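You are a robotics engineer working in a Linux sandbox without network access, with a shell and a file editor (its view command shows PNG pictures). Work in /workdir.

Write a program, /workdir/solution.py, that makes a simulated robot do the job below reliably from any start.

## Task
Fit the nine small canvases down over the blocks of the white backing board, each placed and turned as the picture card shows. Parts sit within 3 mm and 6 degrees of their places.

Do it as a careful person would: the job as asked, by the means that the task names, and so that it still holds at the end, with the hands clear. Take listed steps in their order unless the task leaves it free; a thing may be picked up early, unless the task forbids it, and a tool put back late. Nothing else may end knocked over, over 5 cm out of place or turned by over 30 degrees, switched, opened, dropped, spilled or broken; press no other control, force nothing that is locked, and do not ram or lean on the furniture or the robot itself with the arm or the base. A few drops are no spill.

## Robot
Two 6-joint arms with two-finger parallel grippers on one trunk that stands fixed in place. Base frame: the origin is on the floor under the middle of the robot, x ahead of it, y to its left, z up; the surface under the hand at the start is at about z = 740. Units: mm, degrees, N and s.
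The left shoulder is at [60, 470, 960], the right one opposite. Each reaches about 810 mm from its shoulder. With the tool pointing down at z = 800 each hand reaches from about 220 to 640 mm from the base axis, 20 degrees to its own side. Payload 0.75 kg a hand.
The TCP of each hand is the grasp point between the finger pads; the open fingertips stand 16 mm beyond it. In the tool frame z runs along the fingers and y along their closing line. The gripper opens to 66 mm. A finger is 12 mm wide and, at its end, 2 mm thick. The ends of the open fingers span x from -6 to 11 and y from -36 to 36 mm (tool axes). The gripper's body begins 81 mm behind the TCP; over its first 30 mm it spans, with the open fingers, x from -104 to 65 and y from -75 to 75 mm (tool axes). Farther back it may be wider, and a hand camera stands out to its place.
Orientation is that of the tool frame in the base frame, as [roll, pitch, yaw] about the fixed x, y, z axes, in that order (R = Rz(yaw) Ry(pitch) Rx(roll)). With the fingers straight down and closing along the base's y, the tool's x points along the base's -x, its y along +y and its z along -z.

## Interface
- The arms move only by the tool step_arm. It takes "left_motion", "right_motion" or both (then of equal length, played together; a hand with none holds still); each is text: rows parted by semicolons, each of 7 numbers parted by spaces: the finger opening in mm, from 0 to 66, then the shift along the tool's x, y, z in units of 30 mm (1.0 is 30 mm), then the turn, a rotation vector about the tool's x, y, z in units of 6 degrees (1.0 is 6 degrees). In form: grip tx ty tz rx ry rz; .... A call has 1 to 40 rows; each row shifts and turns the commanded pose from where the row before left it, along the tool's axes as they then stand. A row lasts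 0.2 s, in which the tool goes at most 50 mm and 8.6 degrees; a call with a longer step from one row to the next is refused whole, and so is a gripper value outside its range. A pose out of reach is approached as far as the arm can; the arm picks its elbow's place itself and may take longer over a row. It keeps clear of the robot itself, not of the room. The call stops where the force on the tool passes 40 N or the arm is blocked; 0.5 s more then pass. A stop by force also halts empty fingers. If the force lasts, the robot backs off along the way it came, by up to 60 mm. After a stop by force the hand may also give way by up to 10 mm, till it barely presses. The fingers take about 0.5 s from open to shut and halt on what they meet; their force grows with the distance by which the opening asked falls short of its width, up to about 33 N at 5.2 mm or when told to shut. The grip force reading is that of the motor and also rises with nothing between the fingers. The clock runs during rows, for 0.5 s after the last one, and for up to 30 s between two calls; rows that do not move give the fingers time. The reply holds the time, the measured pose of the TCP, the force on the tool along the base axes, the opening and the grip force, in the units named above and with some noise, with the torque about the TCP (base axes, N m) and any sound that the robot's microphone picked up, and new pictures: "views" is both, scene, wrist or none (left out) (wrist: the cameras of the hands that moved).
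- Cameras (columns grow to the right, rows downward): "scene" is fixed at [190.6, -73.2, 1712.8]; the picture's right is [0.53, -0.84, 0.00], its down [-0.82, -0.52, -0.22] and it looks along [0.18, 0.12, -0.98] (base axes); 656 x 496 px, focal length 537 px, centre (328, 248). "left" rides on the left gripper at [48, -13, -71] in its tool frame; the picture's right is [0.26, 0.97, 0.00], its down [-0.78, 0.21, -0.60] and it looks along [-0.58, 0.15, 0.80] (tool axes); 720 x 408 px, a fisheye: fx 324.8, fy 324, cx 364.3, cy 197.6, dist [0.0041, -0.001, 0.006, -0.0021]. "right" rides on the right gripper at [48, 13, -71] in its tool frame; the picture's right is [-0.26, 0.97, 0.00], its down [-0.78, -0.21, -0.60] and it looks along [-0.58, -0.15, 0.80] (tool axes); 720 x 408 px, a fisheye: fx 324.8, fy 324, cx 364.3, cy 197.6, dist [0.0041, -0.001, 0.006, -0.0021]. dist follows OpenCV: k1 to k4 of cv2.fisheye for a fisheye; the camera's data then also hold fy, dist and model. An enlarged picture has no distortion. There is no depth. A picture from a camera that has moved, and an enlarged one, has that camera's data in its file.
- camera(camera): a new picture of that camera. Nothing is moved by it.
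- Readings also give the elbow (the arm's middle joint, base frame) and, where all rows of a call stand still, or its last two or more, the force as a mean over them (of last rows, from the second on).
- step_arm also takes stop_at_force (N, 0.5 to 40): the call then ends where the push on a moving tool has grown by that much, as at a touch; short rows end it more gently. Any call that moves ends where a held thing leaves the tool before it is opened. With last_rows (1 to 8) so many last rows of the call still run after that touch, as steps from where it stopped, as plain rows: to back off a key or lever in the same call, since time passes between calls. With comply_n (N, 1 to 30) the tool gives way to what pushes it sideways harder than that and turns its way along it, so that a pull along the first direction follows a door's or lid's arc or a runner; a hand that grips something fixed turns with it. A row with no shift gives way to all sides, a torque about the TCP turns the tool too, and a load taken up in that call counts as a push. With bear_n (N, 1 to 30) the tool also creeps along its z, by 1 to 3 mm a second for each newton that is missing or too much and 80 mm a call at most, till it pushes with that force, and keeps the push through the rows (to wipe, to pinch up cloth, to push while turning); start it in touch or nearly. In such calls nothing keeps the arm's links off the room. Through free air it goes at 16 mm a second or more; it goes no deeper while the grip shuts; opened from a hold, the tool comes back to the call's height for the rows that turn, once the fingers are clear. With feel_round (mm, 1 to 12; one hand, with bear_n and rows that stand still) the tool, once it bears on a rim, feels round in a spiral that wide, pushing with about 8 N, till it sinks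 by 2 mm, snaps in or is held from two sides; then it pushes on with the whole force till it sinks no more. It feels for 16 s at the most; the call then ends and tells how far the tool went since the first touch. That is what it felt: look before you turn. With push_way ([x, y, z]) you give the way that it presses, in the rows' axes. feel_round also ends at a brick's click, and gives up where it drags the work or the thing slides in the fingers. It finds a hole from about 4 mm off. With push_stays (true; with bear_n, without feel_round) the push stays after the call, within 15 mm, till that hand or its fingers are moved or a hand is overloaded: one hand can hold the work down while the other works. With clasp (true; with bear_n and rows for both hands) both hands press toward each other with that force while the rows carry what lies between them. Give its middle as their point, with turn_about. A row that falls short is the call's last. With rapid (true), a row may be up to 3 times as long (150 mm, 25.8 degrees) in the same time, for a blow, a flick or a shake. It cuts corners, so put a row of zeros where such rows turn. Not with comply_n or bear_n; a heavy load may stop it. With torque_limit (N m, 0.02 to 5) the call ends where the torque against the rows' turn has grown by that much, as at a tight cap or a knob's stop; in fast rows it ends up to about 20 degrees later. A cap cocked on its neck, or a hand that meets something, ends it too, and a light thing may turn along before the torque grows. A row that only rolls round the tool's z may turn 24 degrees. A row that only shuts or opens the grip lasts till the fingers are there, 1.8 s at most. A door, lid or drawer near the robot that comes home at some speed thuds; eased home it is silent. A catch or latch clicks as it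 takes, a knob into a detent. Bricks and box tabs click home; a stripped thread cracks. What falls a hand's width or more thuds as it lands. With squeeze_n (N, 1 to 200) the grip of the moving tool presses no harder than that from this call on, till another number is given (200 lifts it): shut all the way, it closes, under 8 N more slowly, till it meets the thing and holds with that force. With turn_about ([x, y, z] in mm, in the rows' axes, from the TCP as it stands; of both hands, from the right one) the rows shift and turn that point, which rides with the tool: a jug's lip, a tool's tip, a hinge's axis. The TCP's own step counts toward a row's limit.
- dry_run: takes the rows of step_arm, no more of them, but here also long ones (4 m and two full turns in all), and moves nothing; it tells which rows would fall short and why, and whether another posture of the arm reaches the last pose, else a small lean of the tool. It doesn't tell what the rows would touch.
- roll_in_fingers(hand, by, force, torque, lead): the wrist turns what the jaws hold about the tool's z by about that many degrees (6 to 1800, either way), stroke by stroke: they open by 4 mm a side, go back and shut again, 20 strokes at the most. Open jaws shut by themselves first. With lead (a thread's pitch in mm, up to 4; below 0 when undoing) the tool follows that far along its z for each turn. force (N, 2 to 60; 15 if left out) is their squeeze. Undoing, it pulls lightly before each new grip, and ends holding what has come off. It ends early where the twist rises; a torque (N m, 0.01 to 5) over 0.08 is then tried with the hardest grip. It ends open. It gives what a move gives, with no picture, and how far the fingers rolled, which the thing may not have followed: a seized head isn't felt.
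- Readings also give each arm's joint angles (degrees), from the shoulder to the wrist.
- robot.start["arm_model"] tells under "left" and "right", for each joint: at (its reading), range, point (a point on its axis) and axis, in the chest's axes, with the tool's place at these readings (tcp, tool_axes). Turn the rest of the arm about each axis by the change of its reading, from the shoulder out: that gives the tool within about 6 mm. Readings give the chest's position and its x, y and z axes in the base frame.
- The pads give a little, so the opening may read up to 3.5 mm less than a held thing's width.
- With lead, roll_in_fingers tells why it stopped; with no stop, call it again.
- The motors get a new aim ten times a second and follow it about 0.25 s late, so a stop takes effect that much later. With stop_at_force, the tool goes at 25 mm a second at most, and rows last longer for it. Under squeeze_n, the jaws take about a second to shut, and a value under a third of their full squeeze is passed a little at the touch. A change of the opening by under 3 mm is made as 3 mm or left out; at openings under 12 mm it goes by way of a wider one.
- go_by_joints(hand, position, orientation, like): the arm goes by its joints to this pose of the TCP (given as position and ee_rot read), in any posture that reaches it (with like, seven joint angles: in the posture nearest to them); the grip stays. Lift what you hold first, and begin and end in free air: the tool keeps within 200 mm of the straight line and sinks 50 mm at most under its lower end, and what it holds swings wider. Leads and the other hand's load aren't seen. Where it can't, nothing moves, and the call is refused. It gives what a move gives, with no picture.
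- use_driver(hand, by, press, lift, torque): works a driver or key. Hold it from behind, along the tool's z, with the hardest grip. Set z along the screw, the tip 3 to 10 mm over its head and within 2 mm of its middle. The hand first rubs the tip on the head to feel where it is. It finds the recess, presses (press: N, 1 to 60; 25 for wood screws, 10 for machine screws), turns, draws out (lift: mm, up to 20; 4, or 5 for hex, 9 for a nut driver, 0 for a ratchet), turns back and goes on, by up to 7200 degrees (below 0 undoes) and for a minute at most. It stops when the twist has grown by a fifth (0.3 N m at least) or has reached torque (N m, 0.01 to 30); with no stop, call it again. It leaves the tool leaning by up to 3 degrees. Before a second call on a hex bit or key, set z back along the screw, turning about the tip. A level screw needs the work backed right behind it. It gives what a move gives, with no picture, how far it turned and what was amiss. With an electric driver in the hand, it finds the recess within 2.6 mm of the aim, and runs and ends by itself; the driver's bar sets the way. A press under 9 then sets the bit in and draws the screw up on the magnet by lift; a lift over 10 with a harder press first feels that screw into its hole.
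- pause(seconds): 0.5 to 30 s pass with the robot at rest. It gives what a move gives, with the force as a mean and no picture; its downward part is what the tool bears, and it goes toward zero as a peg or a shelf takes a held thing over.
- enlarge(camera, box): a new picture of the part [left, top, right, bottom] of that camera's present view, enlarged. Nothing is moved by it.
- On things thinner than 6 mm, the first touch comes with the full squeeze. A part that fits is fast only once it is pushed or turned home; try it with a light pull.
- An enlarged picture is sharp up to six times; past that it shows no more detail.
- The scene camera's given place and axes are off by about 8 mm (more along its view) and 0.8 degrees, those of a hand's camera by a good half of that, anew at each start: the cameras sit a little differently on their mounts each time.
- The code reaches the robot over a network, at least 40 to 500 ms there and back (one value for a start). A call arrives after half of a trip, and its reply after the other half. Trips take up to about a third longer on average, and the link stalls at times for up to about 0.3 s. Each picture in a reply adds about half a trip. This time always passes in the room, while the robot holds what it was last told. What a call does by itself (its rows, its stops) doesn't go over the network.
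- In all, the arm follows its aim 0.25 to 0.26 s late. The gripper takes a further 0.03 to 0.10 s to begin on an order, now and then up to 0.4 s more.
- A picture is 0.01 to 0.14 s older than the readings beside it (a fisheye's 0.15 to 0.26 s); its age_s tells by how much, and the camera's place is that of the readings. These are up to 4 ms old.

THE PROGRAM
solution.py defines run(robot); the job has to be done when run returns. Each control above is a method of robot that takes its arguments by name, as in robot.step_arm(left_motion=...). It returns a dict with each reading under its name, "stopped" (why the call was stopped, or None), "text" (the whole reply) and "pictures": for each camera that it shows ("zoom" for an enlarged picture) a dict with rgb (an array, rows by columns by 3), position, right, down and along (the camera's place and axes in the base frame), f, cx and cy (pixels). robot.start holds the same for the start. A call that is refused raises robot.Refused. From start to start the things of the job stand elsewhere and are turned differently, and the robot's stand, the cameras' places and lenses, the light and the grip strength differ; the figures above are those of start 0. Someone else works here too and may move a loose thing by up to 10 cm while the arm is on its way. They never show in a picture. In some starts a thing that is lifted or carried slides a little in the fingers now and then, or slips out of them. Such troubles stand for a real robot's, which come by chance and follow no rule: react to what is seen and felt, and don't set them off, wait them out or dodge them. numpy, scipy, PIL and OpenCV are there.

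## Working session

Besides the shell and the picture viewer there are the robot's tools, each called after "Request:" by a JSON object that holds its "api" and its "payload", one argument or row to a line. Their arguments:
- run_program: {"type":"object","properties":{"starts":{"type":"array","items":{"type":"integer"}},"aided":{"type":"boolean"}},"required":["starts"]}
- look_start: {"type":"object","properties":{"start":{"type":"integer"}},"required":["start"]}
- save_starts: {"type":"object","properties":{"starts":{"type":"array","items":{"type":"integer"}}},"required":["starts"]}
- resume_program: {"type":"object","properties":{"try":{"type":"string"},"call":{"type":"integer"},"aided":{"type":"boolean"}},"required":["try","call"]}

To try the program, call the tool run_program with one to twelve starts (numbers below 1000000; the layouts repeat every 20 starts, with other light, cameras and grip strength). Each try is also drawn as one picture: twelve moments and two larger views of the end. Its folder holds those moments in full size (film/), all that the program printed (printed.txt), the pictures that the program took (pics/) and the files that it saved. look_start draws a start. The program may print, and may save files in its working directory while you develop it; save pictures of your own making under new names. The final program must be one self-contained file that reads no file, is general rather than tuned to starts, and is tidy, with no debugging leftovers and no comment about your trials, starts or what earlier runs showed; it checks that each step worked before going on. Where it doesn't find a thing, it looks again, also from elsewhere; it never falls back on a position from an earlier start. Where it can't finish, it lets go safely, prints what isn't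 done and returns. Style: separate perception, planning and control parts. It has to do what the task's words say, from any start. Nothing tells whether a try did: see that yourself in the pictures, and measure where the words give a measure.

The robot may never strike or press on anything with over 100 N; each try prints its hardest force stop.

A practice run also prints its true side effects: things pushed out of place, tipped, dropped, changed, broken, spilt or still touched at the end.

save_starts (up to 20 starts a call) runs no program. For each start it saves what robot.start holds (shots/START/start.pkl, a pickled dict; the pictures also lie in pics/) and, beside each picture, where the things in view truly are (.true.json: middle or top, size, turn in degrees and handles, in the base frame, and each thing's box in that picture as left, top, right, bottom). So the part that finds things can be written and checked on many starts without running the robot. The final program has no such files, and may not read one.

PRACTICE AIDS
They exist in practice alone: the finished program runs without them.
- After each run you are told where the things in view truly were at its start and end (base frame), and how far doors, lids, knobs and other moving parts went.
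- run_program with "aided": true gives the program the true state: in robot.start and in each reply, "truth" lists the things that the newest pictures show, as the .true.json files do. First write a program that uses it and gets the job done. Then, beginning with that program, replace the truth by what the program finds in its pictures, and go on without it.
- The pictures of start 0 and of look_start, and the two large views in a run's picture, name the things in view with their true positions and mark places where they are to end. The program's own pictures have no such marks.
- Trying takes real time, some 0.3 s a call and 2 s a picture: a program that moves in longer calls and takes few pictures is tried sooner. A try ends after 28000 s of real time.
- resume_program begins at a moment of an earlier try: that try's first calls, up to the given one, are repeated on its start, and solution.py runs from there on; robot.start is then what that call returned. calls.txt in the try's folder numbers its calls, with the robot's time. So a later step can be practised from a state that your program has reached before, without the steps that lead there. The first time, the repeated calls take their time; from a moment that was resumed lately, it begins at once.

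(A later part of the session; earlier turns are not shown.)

View /tmp/a.png

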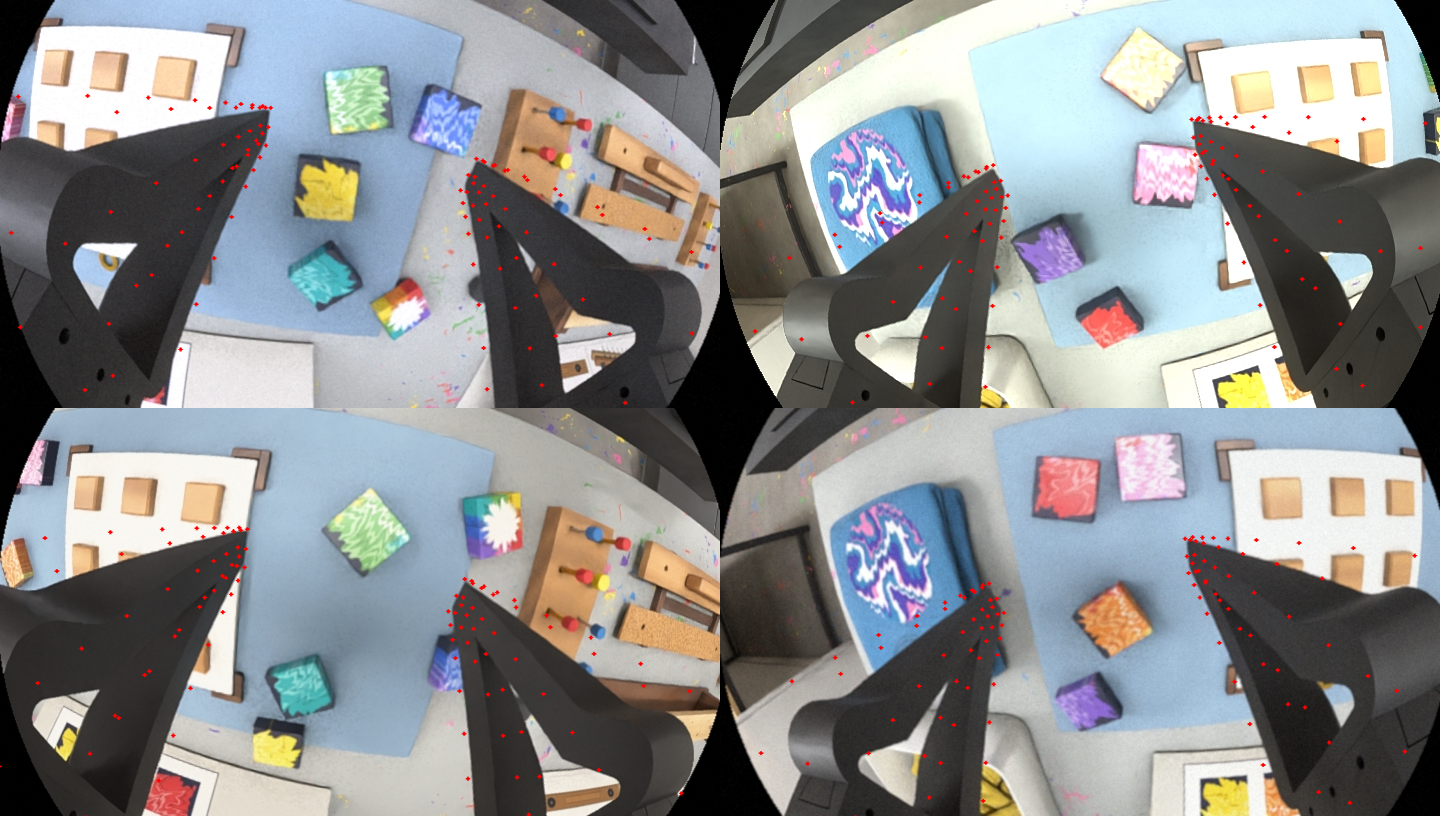

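```bash
cd /workdir; ls; ls src dev runs; cat src/a_head.py
```

```text
dev
pics
runs
shots
solution.py
src
start0
dev:
base.py
cal.pkl
cam.py
fit0.py
kin.py
mont.py
sol.py
t1.py
t2.py
t3.py
t4.py
t5.py
t6.py

runs:
002_start7
003_start0
004_start0
005_start0
005_start10
005_start7
006_start10

src:
a_head.py
b_see.py
c_model.py
"""Fits nine small canvases over the blocks of a backing board, as a picture card shows.

Parts: geometry, perception, arm model, planning, control, and the job itself.
Poses are 4x4 matrices, lengths are in mm. The world frame lies in the middle of the
backing board's white face, with x toward its ring and z up. A canvas's frame lies in the
middle of its painted face, with x toward the top of the picture.
"""
import itertools
from dataclasses import dataclass

import cv2
import numpy as np
from numpy.linalg import inv, norm

# The things of the job.
TABLE_IN_BASE = 740.0
TABLE_Z, MAT_Z = -21.0, -9.0
MAT_HALF = np.array([160.0, 300.0])
BOARD_HALF, PITCH = 108.0, 68.0
BLOCK_HALF, BLOCK_HEIGHT, BLOCK_BEVEL = 16.5, 11.0, 2.1
CANVAS_HALF, CANVAS_HEIGHT = 25.0, 18.0
CARD_SCALE = 1.14                   # of the printed picture, against the canvases
CELLS = list(itertools.product((1, 0, -1), repeat=2))
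SQUARE = np.array([[1, 1], [-1, 1], [-1, -1], [1, -1]], float)

# The gripper.
FINGERTIP = np.array([2.5, 0.0, 16.0])
WIDE_OPEN, RELEASE, SQUEEZE = 66.0, 60.0, 41.0


class Trouble(Exception):
    """A step did not work; the job looks again and goes on."""


# ------------------------------------------------------------------------ geometry

def frame(position=(0, 0, 0), rotation=None):
    pose = np.eye(4)
    pose[:3, 3] = position
    if rotation is not None:
        pose[:3, :3] = rotation
    return pose


def twist(step):
    """The pose for a shift and a rotation vector (radians)."""
    return frame(step[:3], cv2.Rodrigues(np.array(step[3:], float))[0])


def untwist(pose):
    m = pose[:3, :3]
    half_sine = np.array([m[2, 1] - m[1, 2], m[0, 2] - m[2, 0], m[1, 0] - m[0, 1]]) / 2
    angle = np.arctan2(norm(half_sine), (np.trace(m) - 1) / 2)
    return np.r_[pose[:3, 3], half_sine * angle / max(norm(half_sine), 1e-12)]


def turn(axis, degrees):
    return twist(np.r_[0, 0, 0, np.radians(degrees) * np.eye(3)["xyz".index(axis)]])


def shift(x=0.0, y=0.0, z=0.0):
    return frame((x, y, z))


def apply(pose, points):
    return np.asarray(points, float) @ pose[:3, :3].T + pose[:3, 3]


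def unit(vectors):
    return vectors / np.maximum(norm(vectors, axis=-1, keepdims=True), 1e-12)


def squared_up(matrix):
    u, _, vt = np.linalg.svd(matrix)
    return u @ vt


def difference(a, b):
    """Distance (mm) and angle (degrees) between two poses."""
    step = untwist(inv(a) @ b)
    return norm(step[:3]), np.degrees(norm(step[3:]))


def slope(pose):
    """Angle of a pose's z axis from straight up, in degrees."""
    return np.degrees(np.arccos(np.clip(pose[2, 2], -1, 1)))


def plane_grid(xs, ys, z=0.0):
    x, y = np.meshgrid(xs, ys, indexing="ij")
    return np.stack([x, y, np.full_like(x, z)], -1)


def box_outline(low, high, count=4):
    """Points along the twelve edges of a box."""
    steps = np.array(list(itertools.product(range(count), repeat=3)))
    on_edge = np.isin(steps, (0, count - 1)).sum(1) >= 2
    return np.add(low, steps[on_edge] / (count - 1) * np.subtract(high, low))


def finger_outline(opening, side):
    """Points along the edges of one tapering finger, in the tool frame."""
    heights = np.array([16, 11, 6, 0, -10, -22, -34, -45, -62, -81], float)
    knots = [-81, -62, -45, 16]
    profile = [np.interp(heights, knots, values) for values in
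               ([-24, -30, -24, -4], [25, 29, 32, 9], [6, 6, 5, 0], [25, 27, 25, 2.5])]
    return np.array([[x, side * (opening / 2 + y), z] for z, x0, x1, y0, y1 in zip(heights, *profile)
                     for x in (x0, (x0 + x1) / 2, x1) for y in (y0, y1)])


def seat(cell):
    """The pose of a canvas that is fitted over the block of this cell."""
    return shift(cell[0] * PITCH, cell[1] * PITCH, CANVAS_HEIGHT)


CANVAS_OUTLINE = box_outline([-CANVAS_HALF, -CANVAS_HALF, -CANVAS_HEIGHT], [CANVAS_HALF, CANVAS_HALF, 0], 7)
FINGERS_DOWN = turn("y", 180)
```

```bash
cd /workdir; cat src/b_see.py
```

```text
# ---------------------------------------------------------------------- perception

def blur(image, sigma):
    return cv2.GaussianBlur(image, (0, 0), sigma)


def blur_inside(image, weight, sigma):
    """Blurs a colour image without letting in what the weight leaves out."""
    return blur(image * weight[..., None], sigma) / (blur(weight, sigma)[..., None] + 1e-4)


def camera_pose(picture):
    axes = np.stack([picture["right"], picture["down"], picture["along"]], 1)
    return frame(picture["position"], squared_up(axes))


class View:
    """A picture, its lens, the camera's pose in the world, and the parts that the hand hides."""

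    def __init__(self, picture, pose):
        self.rgb = np.asarray(picture["rgb"], np.float32)
        self.pose = pose
        self.focal = np.array([picture["f"], picture.get("fy", picture["f"])], float)
        self.centre = np.array([picture["cx"], picture["cy"]], float)
        self.fisheye = np.array(picture["dist"], float) if picture.get("model") == "fisheye" else None
        self.size = np.array(self.rgb.shape[1::-1])
        self.open = np.ones(self.rgb.shape[:2], np.float32)
        if self.fisheye is not None:
            self.open[norm(plane_grid(np.arange(self.size[1]), np.arange(self.size[0]))[..., 1::-1]
                           - self.centre, axis=-1) > 1.07 * self.focal[0]] = 0

    def pixels(self, local):
        """Where points of the camera's own frame appear."""
        if self.fisheye is None:
            scale = 1 / np.maximum(local[..., 2], 1e-3)
        else:
            radius = np.hypot(local[..., 0], local[..., 1]) + 1e-9
            angle = np.arctan2(radius, local[..., 2])
            scale = angle * np.polyval(np.r_[self.fisheye[::-1], 1], angle ** 2) / radius
        return np.clip(local[..., :2] * scale[..., None] * self.focal + self.centre, -2e4, 2e4)

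    def project(self, points):
        return self.pixels(apply(inv(self.pose), points))

    def straighten(self, pixels):
        """Pixels as points on the plane one unit before the camera."""
        flat = (np.asarray(pixels, float) - self.centre) / self.focal
        if self.fisheye is None:
            return flat
        return cv2.fisheye.undistortPoints(flat[None], np.eye(3), self.fisheye)[0]

    def sample(self, image, pixels):
        return cv2.remap(image, pixels.astype(np.float32), None, cv2.INTER_LINEAR)

    def patch(self, pose, grid):
        """The colours at a grid of points given in some frame, and which of them can be seen."""
        pixels = self.pixels(apply(inv(self.pose) @ pose, grid))
        return self.sample(self.rgb, pixels), self.sample(self.open, pixels) > 0.99

    def without(self, bodies, margin):
        """The open part of the picture, less the outlines of convex bodies."""
        covered = np.zeros(self.open.shape, np.uint8)
        for points in bodies:
            local = apply(inv(self.pose), points)
            local = local[local[:, 2] > -0.3 * norm(local, axis=1)]
            if len(local) > 2:
                hull = cv2.convexHull(np.round(self.pixels(local)).astype(np.int32))
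                cv2.fillConvexPoly(covered, hull, 1)
        return self.open * (1 - cv2.dilate(covered, np.ones((2 * margin + 1,) * 2, np.uint8)))

    def box_round(self, points):
        pixels = self.project(points)
        low, high = np.maximum(pixels.min(0), 0), np.minimum(pixels.max(0), self.size)
        return [int(v) for v in (*low, *high)] if min(high - low) > 20 else None


def is_white(rgb):
    return (rgb.min(-1) > 0.76 * rgb.max(-1)) & (rgb.min(-1) > 55)


def is_wood(rgb):
    return (rgb[..., 0] > 1.28 * rgb[..., 2]) & (rgb[..., 0] > 45)


def is_mat(rgb):
    return (rgb[..., 2] > 1.12 * rgb[..., 0]) & (rgb[..., 2] > 55)


def is_paint(rgb):
    return rgb.min(-1) < 235


def border_points(corners, spacing):
    """Points and directions along edges; seen from the camera, white lies to their right."""
    points, directions = [], []
    for start, end in corners:
        count = int(norm(end - start) / spacing)
        for k in range(1, count):
            points.append(start + (end - start) * k / count)
            directions.append(unit(end - start))
    return np.reshape(points, (-1, 3)), np.reshape(directions, (-1, 3))


def ring_edges(corners):
    return list(zip(corners, np.roll(corners, -1, 0)))


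def block_silhouette(cell, eye):
    """The edges of a bevelled block that stand against the board."""
    levels = ((BLOCK_HALF, 0), (BLOCK_HALF, BLOCK_HEIGHT - BLOCK_BEVEL), (BLOCK_HALF - BLOCK_BEVEL, BLOCK_HEIGHT))
    corners = np.array([[*(half * c + PITCH * np.array(cell)), z] for half, z in levels for c in SQUARE])
    faces = [[8, 9, 10, 11]] + [[k + i, k + (i + 1) % 4, k + 4 + (i + 1) % 4, k + 4 + i]
                                for k in (0, 4) for i in range(4)]
    edges = set()
    for face in faces:
        a, b, c = corners[face[:3]]
        if np.cross(b - a, c - b) @ (eye - a) > 0:
            edges.update(zip(face, face[1:] + face[:1]))
    return [(corners[i], corners[j]) for i, j in sorted(edges) if (j, i) not in edges]


def find_edges(view, usable, pose, points, directions, inside_test, reach):
    """Searches across each expected edge for the step up to white."""
    to_camera = inv(pose)
    at = view.pixels(apply(to_camera, points))
    along = unit(view.pixels(apply(to_camera, points + 0.1 * directions)) - at)
    across = along[:, ::-1] * [-1, 1]
    steps = np.arange(-reach - 3, reach + 3.01, 0.5)
    lines = at[:, None] + across[:, None] * steps[:, None]
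    colours = sum(view.sample(view.rgb, lines + k * along[:, None]) for k in (-1, 0, 1)) / 3
    colours = cv2.GaussianBlur(colours, (7, 1), 1.4)
    seen = view.sample(usable, lines) > 0.99
    level = colours.min(-1)
    rise = level[:, 7:-5] - level[:, 5:-7]
    plausible = (is_white(colours[:, 12:]) & inside_test(colours[:, :-12]) & seen[:, 12:] & seen[:, :-12]
                 & (level[:, 12:] > 1.12 * level[:, :-12]))
    best = (rise * plausible).argmax(1).clip(1, rise.shape[1] - 2)
    rows = np.arange(len(points))
    before, peak, after = (rise[rows, best + k] for k in (-1, 0, 1))
    found = plausible[rows, best] & (peak >= before) & (peak >= after) & (peak > 5)
    offset = steps[6:-6][best] + 0.25 * (before - after) / np.minimum(before - 2 * peak + after, -1e-6)
    return points[found], (at + across * offset[:, None])[found], across[found]


@dataclass
class EdgeFit:
    pose: np.ndarray            # of the camera, in the frame of the edges
    information: np.ndarray     # about a twist of that pose
    matched: np.ndarray         # the points whose edge was found where the pose puts it


def fit_edges(view, usable, guess, spread, edge_sets, reaches):
    """Moves the camera from a guess (give or take the spread) till known edges meet the picture's."""
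    pose, prior = guess, inv(spread)
    nudges = np.diag([1e-2] * 3 + [1e-4] * 3)
    for reach in reaches:
        found = [find_edges(view, usable, pose, *edges, reach) for edges in edge_sets(pose[:3, 3]) if len(edges[0])]
        points, pixels, across = (np.concatenate(part) for part in zip(*found))
        if len(points) < 25:
            return None

        def misses(camera):
            return ((view.pixels(apply(inv(camera), points)) - pixels) * across).sum(1)

        for _ in range(5):
            miss = misses(pose)
            jacobian = np.stack([(misses(pose @ twist(n)) - miss) / n.sum() for n in nudges], 1)
            weight = 1 / (1 + (miss / max(0.5, 1.5 * np.median(abs(miss)))) ** 2)
            information = jacobian.T @ (jacobian * weight[:, None])
            pull = jacobian.T @ (weight * miss) + prior @ untwist(inv(guess) @ pose)
            pose = pose @ twist(-np.linalg.solve(information + prior, pull))
    return EdgeFit(pose, information, points[abs(misses(pose)) < 1.0])


def pose_spread(mm, degrees):
    return np.diag([mm ** 2] * 3 + [np.radians(degrees) ** 2] * 3)


def fit_board(view, canvases, spread, reaches):
    """The camera's pose from the edges of the bare blocks and of the board."""
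    usable = view.without([apply(pose, CANVAS_OUTLINE) for pose in canvases], 3)
    rim = border_points(ring_edges(np.c_[SQUARE[::-1] * (BOARD_HALF - 0.25), np.zeros(4)]), 4.0)

    def edge_sets(eye):
        blocks = border_points([edge for cell in CELLS for edge in block_silhouette(cell, eye)], 2.5)
        return (*blocks, is_wood), (*rim, is_mat)

    return fit_edges(view, usable, view.pose, spread, edge_sets, reaches)


def find_board(view, centre, radius, turns):
    """Looks for nine blocks on white near a place; gives the board's pose in the view's world, or None."""
    step, half = 3.0, 120.0
    offsets = np.arange(-half, half + 1, step)
    place = abs(plane_grid(offsets, offsets)[..., :2])
    on_board = place.max(-1) < BOARD_HALF
    on_block = (abs(place - PITCH * np.round(place / PITCH).clip(0, 1)).max(-1) < BLOCK_HALF + 1) & on_board
    want_wood = np.float32(on_block / on_block.sum() - ~on_block / (~on_block).sum())
    want_white = np.float32((on_board & ~on_block) / (on_board & ~on_block).sum()
                            - 0.3 * ~on_board / (~on_board).sum() - 0.7 * on_block / on_block.sum())
    span = np.arange(-radius - half, radius + half + 1, step)
    best_score, best = 0.5, None
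    for angle in turns:
        pose = centre @ turn("z", angle)
        colours, seen = view.patch(pose, plane_grid(span, span, BLOCK_HEIGHT / 2))
        score = (cv2.matchTemplate(np.float32(is_wood(colours) & seen), want_wood, cv2.TM_CCORR)
                 + cv2.matchTemplate(np.float32(is_white(colours) & seen), want_white, cv2.TM_CCORR))
        i, j = np.unravel_index(score.argmax(), score.shape)
        if score[i, j] > best_score:
            best_score, best = score[i, j], pose @ shift(i * step - radius, j * step - radius)
    return best


def ring_turn(view):
    """By how many degrees the world must be turned for its x to point at the board's brass ring."""
    grid = plane_grid(np.arange(BOARD_HALF + 2, BOARD_HALF + 22), np.arange(-12.0, 13), -4.0)
    shares = {}
    for angle in (0, 90, 180, 270):
        colours, seen = view.patch(turn("z", angle), grid)
        brass = seen & is_wood(colours) & (colours[..., 1] > 1.25 * colours[..., 2])
        hole = brass[8:13, 10:15].mean()
        shares[angle] = brass.mean() * (hole < 0.7) * (max(brass[:, 0].mean(), brass[:, -1].mean()) < 0.6)
    angle = max(shares, key=shares.get)
    return angle if shares[angle] > 0.12 else None


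def painted_squares(view):
    """Middles and areas of the squarish patches of colour that stand on white."""
    level = blur(view.rgb, 0.8).min(-1)
    paint = np.uint8(level < 0.78 * cv2.dilate(blur(level, 1.5), np.ones((41, 41), np.uint8)))
    paint = cv2.morphologyEx(paint, cv2.MORPH_CLOSE, np.ones((3, 3), np.uint8))
    paint = cv2.morphologyEx(paint, cv2.MORPH_OPEN, np.ones((3, 3), np.uint8))
    paint = cv2.morphologyEx(paint, cv2.MORPH_CLOSE, np.ones((5, 5), np.uint8))
    contours, links = cv2.findContours(paint, cv2.RETR_CCOMP, cv2.CHAIN_APPROX_SIMPLE)
    squares = []
    for contour, link in zip(contours, links[0] if contours else []):
        hull = cv2.convexHull(contour)
        moments, sides = cv2.moments(hull), cv2.minAreaRect(hull)[1]
        area = moments["m00"]
        if link[3] < 0 and 250 < area < 15000 and area > 0.65 * np.prod(sides) and max(sides) < 2.2 * min(sides):
            squares.append((moments["m10"] / area, moments["m01"] / area, area))
    return np.reshape(squares, (-1, 3))


def find_card(view):
    """The pose of the card's picture (x up the picture, z out of it), or None."""
    squares = painted_squares(view)
    if len(squares) < 8:
        return None
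    flat = view.straighten(squares[:, :2])
    layout = np.array(CELLS, float)
    best_miss, best = 0.08, None
    for corner in range(len(squares)):
        alike = np.flatnonzero(abs(np.log(squares[:, 2] / squares[corner, 2])) < 0.9)
        near = alike[np.argsort(norm(flat[alike] - flat[corner], axis=1))[1:4]]
        for up, left in itertools.permutations(near, 2):
            axes = flat[[up, left]] - flat[corner]
            if np.linalg.det(axes) > -0.6 * np.prod(norm(axes, axis=1)):
                continue
            gaps = norm((flat[corner] + (layout + 1) @ axes)[:, None] - flat[alike], axis=2)
            hit = gaps.min(1) < 0.45 * norm(axes, axis=1).min()
            if hit.sum() < 8 or not hit[[0, 2, 6, 8]].all():
                continue
            points = np.c_[layout[hit] * PITCH * CARD_SCALE, np.zeros(hit.sum())]
            seen_at = flat[alike[gaps.argmin(1)[hit]]]
            _, rotation, position = cv2.solvePnP(points, seen_at, np.eye(3), None, flags=cv2.SOLVEPNP_SQPNP)
            local = twist(np.r_[position.ravel(), rotation.ravel()])
            fitted = apply(local, points)
            miss = abs(fitted[:, :2] / fitted[:, 2:] - seen_at).max() / norm(axes, axis=1).min()
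            pose = view.pose @ local
            if miss < best_miss and pose[2, 0] > 0.5 and abs(pose[2, 1]) < 0.25:
                best_miss, best = miss, pose
    return best


def fit_card(view, card):
    """Sharpens the card's pose on the edges of its nine squares; None unless all are in full view."""
    middles = np.array(CELLS) * PITCH * CARD_SCALE
    edges = border_points([edge for middle in middles for edge in
                           ring_edges(np.c_[middle + SQUARE * CANVAS_HALF * CARD_SCALE, np.zeros(4)])], 3.0)
    scale = view.focal[0] / norm(card[:3, 3] - view.pose[:3, 3])
    fit = fit_edges(view, view.open, inv(card) @ view.pose, pose_spread(100, 15),
                    lambda eye: [(*edges, is_paint)], [round(max(mm * scale, 2)) for mm in (7, 4, 2, 1)])
    if fit is None:
        return None
    per_square = (abs(fit.matched[:, None, :2] - middles).max(-1) < PITCH * CARD_SCALE / 2).sum(0)
    return view.pose @ inv(fit.pose) if per_square.min() > 0.55 * len(edges[0]) / 9 else None


class Painting:
    """One canvas's face as the card shows it, and the means to find it in a picture."""

    STEP = 0.75
    OFFSETS = np.arange(-31, 32) * STEP
    GRID = plane_grid(OFFSETS, OFFSETS)
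    COARSE = 2.0

    def __init__(self, view, card, cell):
        place = card @ shift(*(np.array(cell) * PITCH * CARD_SCALE))
        fine = np.arange(-99, 100) * self.STEP / 3
        sharp = view.patch(place, plane_grid(fine, fine) * CARD_SCALE)[0]
        paper = view.patch(place, plane_grid(np.array([-0.47, 0.47]) * PITCH, fine) * CARD_SCALE)[0]
        self.sharp = sharp * (230 / np.median(paper, axis=(0, 1)))
        self.face = blur(self.sharp, 1.3)[6:-6:3, 6:-6:3]
        self.coarse = cv2.resize(self.sharp[3:-3, 3:-3], (24, 24), interpolation=cv2.INTER_AREA)

    @staticmethod
    def pattern(colours, weight, sigma):
        """What is left of a face without its noise and its lighting."""
        level = np.sqrt(blur_inside(colours, weight, sigma) + 4)
        return level - blur_inside(level, weight, max(3 * sigma, 6.0))

    def compare(self, view, pose, sigma):
        """The face as seen at this pose and as it should be, the weights, and how well the two agree."""
        colours, seen = view.patch(pose, self.GRID)
        eye = apply(inv(pose), view.pose[:3, 3])
        if seen.mean() < 0.45 or eye[2] < 0.15 * norm(eye):
            return None
        weight = np.float32(seen)
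        pixel = norm(eye) ** 2 / eye[2] / view.focal[0] / self.STEP
        sigma = max(sigma, 0.6 * pixel)
        found = self.pattern(colours, weight, sigma) * weight[..., None]
        wanted = self.pattern(self.face, weight, np.hypot(sigma, 0.6 * pixel)) * weight[..., None]
        found *= norm(wanted) / (norm(found) + 1e-6)
        return found, wanted, weight, float((found * wanted).sum() / (wanted ** 2).sum())

    def fit(self, view, guess, spread, sigmas=(4, 2, 0.8)):
        """Moves the canvas from a guess till its face meets the picture; gives the pose and the agreement."""
        pose, prior = guess, inv(spread)
        points = self.GRID.reshape(-1, 3)
        for sigma in sigmas:
            for _ in range(8):
                compared = self.compare(view, pose, sigma)
                if compared is None:
                    return guess, 0.0
                found, wanted, weight, _ = compared
                slopes = np.stack(np.gradient((found + wanted) / 2, self.STEP, axis=(0, 1)), -1).reshape(-1, 3, 2)
                sight = points - apply(inv(pose), view.pose[:3, 3])
                by_shift = np.dstack([slopes, -(slopes @ (sight[:, :2] / sight[:, 2:])[..., None])])
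                jacobian = np.dstack([by_shift, np.cross(points[:, None], by_shift)]).reshape(-1, 6)
                miss = (found - wanted).reshape(-1, 3)
                size = (miss ** 2).mean(1)
                inner = cv2.erode(weight, np.ones((3, 3), np.uint8)).ravel()
                noise = max((size * inner).sum() / (inner.sum() + 1), 1e-3)
                trust = np.repeat(inner / (1 + size / (3 * noise)), 3) / (40 * max(sigma, 1.5) ** 2 * noise)
                pull = jacobian.T @ (trust * miss.ravel()) + prior @ untwist(inv(guess) @ pose)
                step = -np.linalg.solve(jacobian.T @ (jacobian * trust[:, None]) + prior, pull)
                pose = pose @ twist(step)
                if norm(step * [1, 1, 0.5, 15, 15, 25]) < 0.04 * sigma:
                    break
        compared = self.compare(view, pose, sigmas[-1])
        return pose, compared[3] if compared else 0.0

    def guesses(self, view, place, radius, leans):
        """Likely poses near a place, over all turns and the given leans, the best first."""
        count = round(radius / self.COARSE)
        offsets = (np.arange(2 * (24 + 2 * count)) - (23.5 + 2 * count)) * self.COARSE / 2
        grid, wanted = plane_grid(offsets, offsets), blur(self.coarse, 0.8)
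        scored = []
        for lean, angle in itertools.product(leans, range(0, 360, 12)):
            pose = shift(*place) @ lean @ turn("z", angle)
            colours = cv2.resize(view.patch(pose, grid)[0], None, fx=0.5, fy=0.5, interpolation=cv2.INTER_AREA)
            score = cv2.matchTemplate(blur(colours, 0.6), wanted, cv2.TM_CCOEFF_NORMED)
            i, j = np.unravel_index(score.argmax(), score.shape)
            scored.append((score[i, j], pose @ shift((i - count) * self.COARSE, (j - count) * self.COARSE)))
        chosen = []
        for _, pose in sorted(scored, key=lambda item: -item[0]):
            if len(chosen) < 4 and all(difference(pose, other)[1] > 20 for other in chosen):
                chosen.append(pose)
        return chosen

    def search(self, view, place, radius):
        """The pose of the canvas near a place, however it is turned or leans, and the agreement."""
        leaning = [turn("z", a) @ turn("y", 22) for a in range(0, 360, 60)]
        best = None, 0.0
        for leans in ([np.eye(4)], leaning):
            for guess in self.guesses(view, place, radius, leans):
                best = max(best, self.fit(view, guess, pose_spread(6, 12)), key=lambda item: item[1])
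                if best[1] > SURE_MATCH:
                    return best
        return best

    def likely_places(self, hues, step):
        """Rows and columns of a map of hues where this canvas's colours lie, the best first."""
        size = round(2 * CANVAS_HALF / step) | 1
        own = cv2.resize(hue_map(self.sharp), (size, size), interpolation=cv2.INTER_AREA)
        disc = np.float32(norm(plane_grid(*[np.arange(size) - size // 2] * 2), axis=-1) <= size // 2)[..., None]
        energy = cv2.matchTemplate((hues ** 2).sum(-1), disc, cv2.TM_CCORR)
        cost = np.inf
        for angle in range(0, 360, 30):
            turned = disc * cv2.warpAffine(own, cv2.getRotationMatrix2D((size // 2,) * 2, angle, 1), (size, size))
            agreement = cv2.matchTemplate(hues, turned, cv2.TM_CCORR)
            cost = np.minimum(cost, 1 - 2 * agreement / (energy + (turned ** 2).sum()))
        peaks = np.argwhere((cost == cv2.erode(cost, np.ones((size, size), np.uint8))) & (cost < 0.45))
        return peaks[np.argsort(cost[tuple(peaks.T)])[:3]] + size // 2


SURE_MATCH, FAIR_MATCH = 0.8, 0.68


def hue_map(rgb):
    """The colours without their brightness; grey and black give zero."""
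    mean = rgb.mean(-1, keepdims=True)
    return np.float32((rgb - mean) / (mean + 25))


def find_canvases(view, paintings):
    """The poses of those canvases that the picture shows anywhere round the board."""
    step = 4.0
    xs, ys = np.arange(-260, 261, step), np.arange(-460, 461, step)
    top = MAT_Z + CANVAS_HEIGHT
    colours, seen = view.patch(np.eye(4), plane_grid(xs, ys, top))
    white = seen & is_white(colours) & (colours.max(-1) < 250)
    if white.sum() > 200:
        cast = np.median(colours[white], axis=0)
        colours = colours * (cast.mean() / cast)
    hues = hue_map(colours) * seen[..., None]
    found = {}
    for cell, painting in paintings.items():
        best = FAIR_MATCH
        for i, j in painting.likely_places(hues, step):
            pose, match = painting.search(view, (xs[i], ys[j], top), 18)
            if match > best and could_rest(pose):
                best, found[cell] = match, pose
            if best > SURE_MATCH:
                break
    return found


def could_rest(pose):
    return slope(pose) < 45 and TABLE_Z < pose[2, 3] < 4 * CANVAS_HEIGHT
```

```bash
cd /workdir; cat src/c_model.py; cat dev/base.py; cat dev/mont.py; cat dev/t6.py
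```

```text
# ----------------------------------------------------------------------- arm model

def rotations(axis, angles):
    """Rotation matrices about y or z, for an array of angles in degrees."""
    cos, sin = np.cos(np.radians(angles)), np.sin(np.radians(angles))
    i, j = (2, 0) if axis == "y" else (0, 1)
    matrices = np.zeros(np.shape(angles) + (3, 3)) + np.eye(3)
    matrices[..., i, i], matrices[..., i, j], matrices[..., j, i], matrices[..., j, j] = cos, -sin, sin, cos
    return matrices


class Kinematics:
    """An arm's angles: azimuth, upper arm from the vertical, elbow, forearm roll, wrist bend, spin."""

    LEAST_BEND = 16.0

    def __init__(self, start, hand):
        model, moving = start["arm_model"][hand], [0, 1, 3, 4, 5, 6]
        chest = frame(start["chest position"], squared_up(np.transpose(start["chest axes"])))
        self.shoulder, elbow, wrist = apply(chest, np.array(model["point"])[[1, 3, 5]])
        tool = chest @ frame(model["tcp"], squared_up(np.transpose(model["tool_axes"])))
        self.upper_arm, self.forearm = norm(elbow - self.shoulder), norm(wrist - elbow)
        self.hand = norm(tool[:3, 3] - wrist)
        angles = self.angles(tool)
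        own_axes = [untwist(self.pose(angles + nudge) @ inv(tool))[3:] for nudge in np.eye(6) * 5]
        signs = np.sign((own_axes * (np.array(model["axis"])[moving] @ chest[:3, :3].T)).sum(1))
        room = np.array(model["range"])[moving] - np.array(model["at"])[moving, None]
        self.low, self.high = np.sort(angles[:, None] + signs[:, None] * room, axis=1).T
        self.low[2] = max(self.low[2], self.LEAST_BEND)
        self.low[4] = self.LEAST_BEND

    def pose(self, angles):
        upper = rotations("z", angles[0]) @ rotations("y", angles[1])
        fore = upper @ rotations("y", angles[2])
        tool = fore @ rotations("z", angles[3]) @ rotations("y", angles[4]) @ rotations("z", angles[5])
        return frame(self.shoulder + self.upper_arm * upper[:, 2] + self.forearm * fore[:, 2]
                     + self.hand * tool[:, 2], tool)

    def angles(self, poses):
        """For one tool pose or an array of them; out of reach, the elbow is straight."""
        x, y, z = np.moveaxis(poses[..., :3, 3] - self.hand * poses[..., :3, 2] - self.shoulder, -1, 0)
        a, b = self.upper_arm, self.forearm
        bend = np.arccos(np.clip((x * x + y * y + z * z - a * a - b * b) / (2 * a * b), -1, 1))
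        lift = np.arctan2(np.hypot(x, y), z) - np.arctan2(b * np.sin(bend), a + b * np.cos(bend))
        azimuth, lift, bend = np.degrees([np.arctan2(y, x), lift, bend])
        m = np.swapaxes(rotations("z", azimuth) @ rotations("y", lift + bend), -1, -2) @ poses[..., :3, :3]
        wrist = np.degrees([np.arctan2(m[..., 1, 2], m[..., 0, 2]), np.arccos(np.clip(m[..., 2, 2], -1, 1)),
                            np.arctan2(m[..., 2, 1], -m[..., 2, 0])])
        return np.stack([azimuth, lift, bend, *wrist], -1)

    def room(self, angles):
        """Degrees left to the nearer end of each joint."""
        return np.minimum(angles - self.low, self.high - angles)

    def levers(self, angles):
        """The reach of the hand's weight about the shoulder and the elbow, as shares of the longest."""
        upper, fore = np.sin(np.radians([angles[..., 1], angles[..., 1] + angles[..., 2]]))
        return (upper + fore) / 2, fore


class Calibration:
    """Where a hand and its camera truly are for the angles that the motors read.

    A Kalman filter over the base's pose in the world, the joints' offsets, their sag and
    the camera's mount, fed by the camera poses that sightings of the board give.
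    """

    BASE, OFFSETS, SAG, MOUNT = slice(0, 6), slice(6, 12), slice(12, 14), slice(14, 20)
    SPREAD = np.r_[20, 20, 6, np.radians([0.1, 0.1, 1.5]), 1.2, 0.7, 0.7, 3.5, 2.5, 2.5, 0.4, 0.4,
                   4.5, 4.5, 4.5, np.radians([0.4, 0.4, 0.4])]
    DRIFT = np.r_[0.3, 0.3, 0.15, np.radians([0, 0, 0.03]), np.zeros(14)]
    JITTER = pose_spread(0.2, 0.07)
    SETTLED_AFTER = 10

    def __init__(self, kinematics, mount, base):
        self.kinematics, self.nominal_mount, self.nominal_base = kinematics, mount, base
        self.state, self.covariance = np.zeros(20), np.diag(self.SPREAD ** 2)
        self.sightings = []

    def base(self, state):
        return twist(state[self.BASE]) @ self.nominal_base

    def errors(self, angles, state):
        errors = np.zeros_like(angles) + state[self.OFFSETS]
        errors[..., 1:3] += state[self.SAG] * np.stack(self.kinematics.levers(angles), -1)
        return errors

    def tool(self, angles, state=None):
        state = self.state if state is None else state
        return self.base(state) @ self.kinematics.pose(angles + self.errors(angles, state))

    def mount(self, state=None):
        return self.nominal_mount @ twist((self.state if state is None else state)[self.MOUNT])

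    def camera(self, angles, state=None):
        return self.tool(angles, state) @ self.mount(state)

    def angles(self, tools):
        """What the motors must read for the tool to be at these poses of the world."""
        true = self.kinematics.angles(inv(self.base(self.state)) @ tools)
        return true - self.errors(true - self.state[self.OFFSETS], self.state)

    def jacobian(self, angles, state):
        back = inv(self.camera(angles, state))
        return np.stack([untwist(back @ self.camera(angles, state + nudge)) / nudge.sum()
                         for nudge in np.diag(self.SPREAD * 1e-3)], 1)

    def camera_spread(self, angles):
        jacobian = self.jacobian(angles, self.state)
        return jacobian @ (self.covariance + np.diag(self.DRIFT ** 2)) @ jacobian.T + self.JITTER

    def learn(self, angles, fit):
        """Takes in a sighting. While there are few, all are taken in anew round the best state so far."""
        self.sightings.append((angles, fit))
        if len(self.sightings) > self.SETTLED_AFTER:
            self.update(angles, fit, self.state, self.DRIFT)
            return
        for _ in range(2):
            about, self.state, self.covariance = self.state, np.zeros(20), np.diag(self.SPREAD ** 2)
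            for sighting in self.sightings:
                self.update(*sighting, about, 0 * self.DRIFT)

    def update(self, angles, fit, about, drift):
        covariance = self.covariance + np.diag(drift ** 2)
        jacobian = self.jacobian(angles, about)
        surprise = untwist(inv(self.camera(angles, about)) @ fit.pose) - jacobian @ (self.state - about)
        noise = self.JITTER + inv(fit.information / 4 + inv(pose_spread(300, 90)))
        gain = covariance @ jacobian.T @ inv(jacobian @ covariance @ jacobian.T + noise)
        self.state = self.state + gain @ surprise
        covariance = covariance - gain @ jacobian @ covariance
        self.covariance = (covariance + covariance.T) / 2


def read_pose(reply, hand):
    roll, pitch, yaw = reply[hand + "_ee_rot"]
    return shift(*reply[hand + "_position"]) @ turn("z", yaw) @ turn("y", pitch) @ turn("x", roll)
import numpy as np, pickle, os, time
from scipy.spatial.transform import Rotation as Rot
LOG=[]
def rec(tag, r, **kw):
    d=dict(r); d['tag']=tag; d.update(kw); LOG.append(d); return r
def dump():
    pickle.dump(LOG, open('log.pkl','wb'))
def pose(r,h):
    return np.array(r[h+'_position'],float), Rot.from_euler('xyz',r[h+'_ee_rot'],degrees=True).as_matrix()
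def down(yaw):
    return Rot.from_euler('z',yaw,degrees=True).as_matrix()@np.diag([-1.,1,-1])
def rows(p0,R0,p1,R1,g,step=40,dstep=8,still=0):
    rv=Rot.from_matrix(R0.T@R1).as_rotvec()
    n=max(1,int(np.ceil(max(np.linalg.norm(p1-p0)/step,np.degrees(np.linalg.norm(rv))/dstep))))
    out=[];R=R0
    for i in range(n):
        t=R.T@(p1-p0)/n/30; w=np.degrees(rv)/n/6
        out.append(' '.join('%.5f'%v for v in [g,*t,*w])); R=R@Rot.from_rotvec(rv/n).as_matrix()
    out+=['%.2f 0 0 0 0 0 0'%g]*still
    return '; '.join(out)
class Arm:
    def __init__(s,robot,h):
        s.robot=robot;s.h=h;s.p,s.R=pose(robot.start,h);s.g=66;s.r=robot.start
    def go(s,p,R=None,g=None,tag='',step=40,still=0,**kw):
        p=np.array(p,float);R=s.R if R is None else R
        if g is not None: s.g=g
        r=s.robot.step_arm(**{s.h+'_motion':rows(s.p,s.R,p,R,s.g,step=step,still=still)},**kw)
        s.p,s.R=p,R;s.r=r
        q,Q=pose(r,s.h)
        print(tag,s.h,'t',r['time'],'cmd',p.round(1),'err',(q-p).round(1),'rot',np.degrees(Rot.from_matrix(Q@R.T).as_rotvec()).round(1),'F',r[s.h+'_contact_force'],'w',r[s.h+'_grip_width'],r[s.h+'_grasp_force'],r['stopped'])
        return rec(tag,r,cmd=(p,R),hand=s.h)
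from PIL import Image, ImageDraw
import numpy as np
def mont(ims,cols,scale=1,out='/tmp/a.png',labels=None):
    ims=[Image.fromarray(i) if isinstance(i,np.ndarray) else Image.open(i) for i in ims]
    w=int(max(i.width for i in ims)*scale);h=int(max(i.height for i in ims)*scale)
    W=Image.new('RGB',(w*cols,h*((len(ims)+cols-1)//cols)))
    for k,i in enumerate(ims):
        i=i.convert('RGB').resize((int(i.width*scale),int(i.height*scale)),Image.LANCZOS)
        if labels: ImageDraw.Draw(i).text((3,3),str(labels[k]),fill=(255,0,255))
        W.paste(i,(w*(k%cols),h*(k//cols)))
    W.save(out)
from sol import *
import pickle,time,json
from mont import mont
np.set_printoptions(precision=2,suppress=True,linewidth=200)
ims=[]
for run in ('0','7','10'):
    L=pickle.load(open(f'runs/005_start{run}/log.pkl','rb'));S=L[0]
    pic=L[3]['pictures']['scene'];v=View(pic,camera_pose(pic))
    B=find_board(v,shift(450,0,TABLE_IN_BASE-TABLE_Z),330,range(-42,43,6));base=inv(B)
    for h in ('left','right'):
        K=Kinematics(S,h);C=Calibration(K,inv(read_pose(S,h))@camera_pose(S['pictures'][h]),base)
        if run=='0': print(K.low,K.high,K.shoulder,K.hand)
        errs=[];t=time.time();n=0
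        for i,r in enumerate(L):
            if r.get('hand')==h and r['tag']=='v':
                q=K.angles(read_pose(r,h));v=View(r['pictures'][h],C.camera(q));pred=v.pose
                if n<2:
                    b=find_board(v,np.eye(4),33,range(-9,10,3));v.pose=inv(b)@v.pose
                f=fit_board(v,[],pose_spread(10,5) if n<2 else C.camera_spread(q)*4+pose_spread(1,.3),(20,12,8,4,2) if n<5 else (8,4,2))
                n+=1
                E=inv(pred)@f.pose;errs.append((len(f.matched),round(float(norm(apply(E,[0,-20,100])-[0,-20,100])),1)))
                C.learn(q,f)
                if n in(6,): print('   after6',C.state[6:12],C.state[14:17],np.sqrt(np.diag(C.covariance))[14:17])
                last=v,q
        print(run,h,round(time.time()-t,1),errs);print('   final',C.state[:3],C.state[6:12],C.state[14:17])
        v,q=last;v.pose=C.camera(q);im=v.rgb.astype(np.uint8).copy()
        for s in(1,-1):
            for u in v.project(apply(C.tool(q),finger_outline(66,s))): cv2.circle(im,tuple(int(x*16) for x in u),24,(255,0,0),-1,cv2.LINE_AA,4)
        ims.append(im)
mont(ims[:4],2)
```

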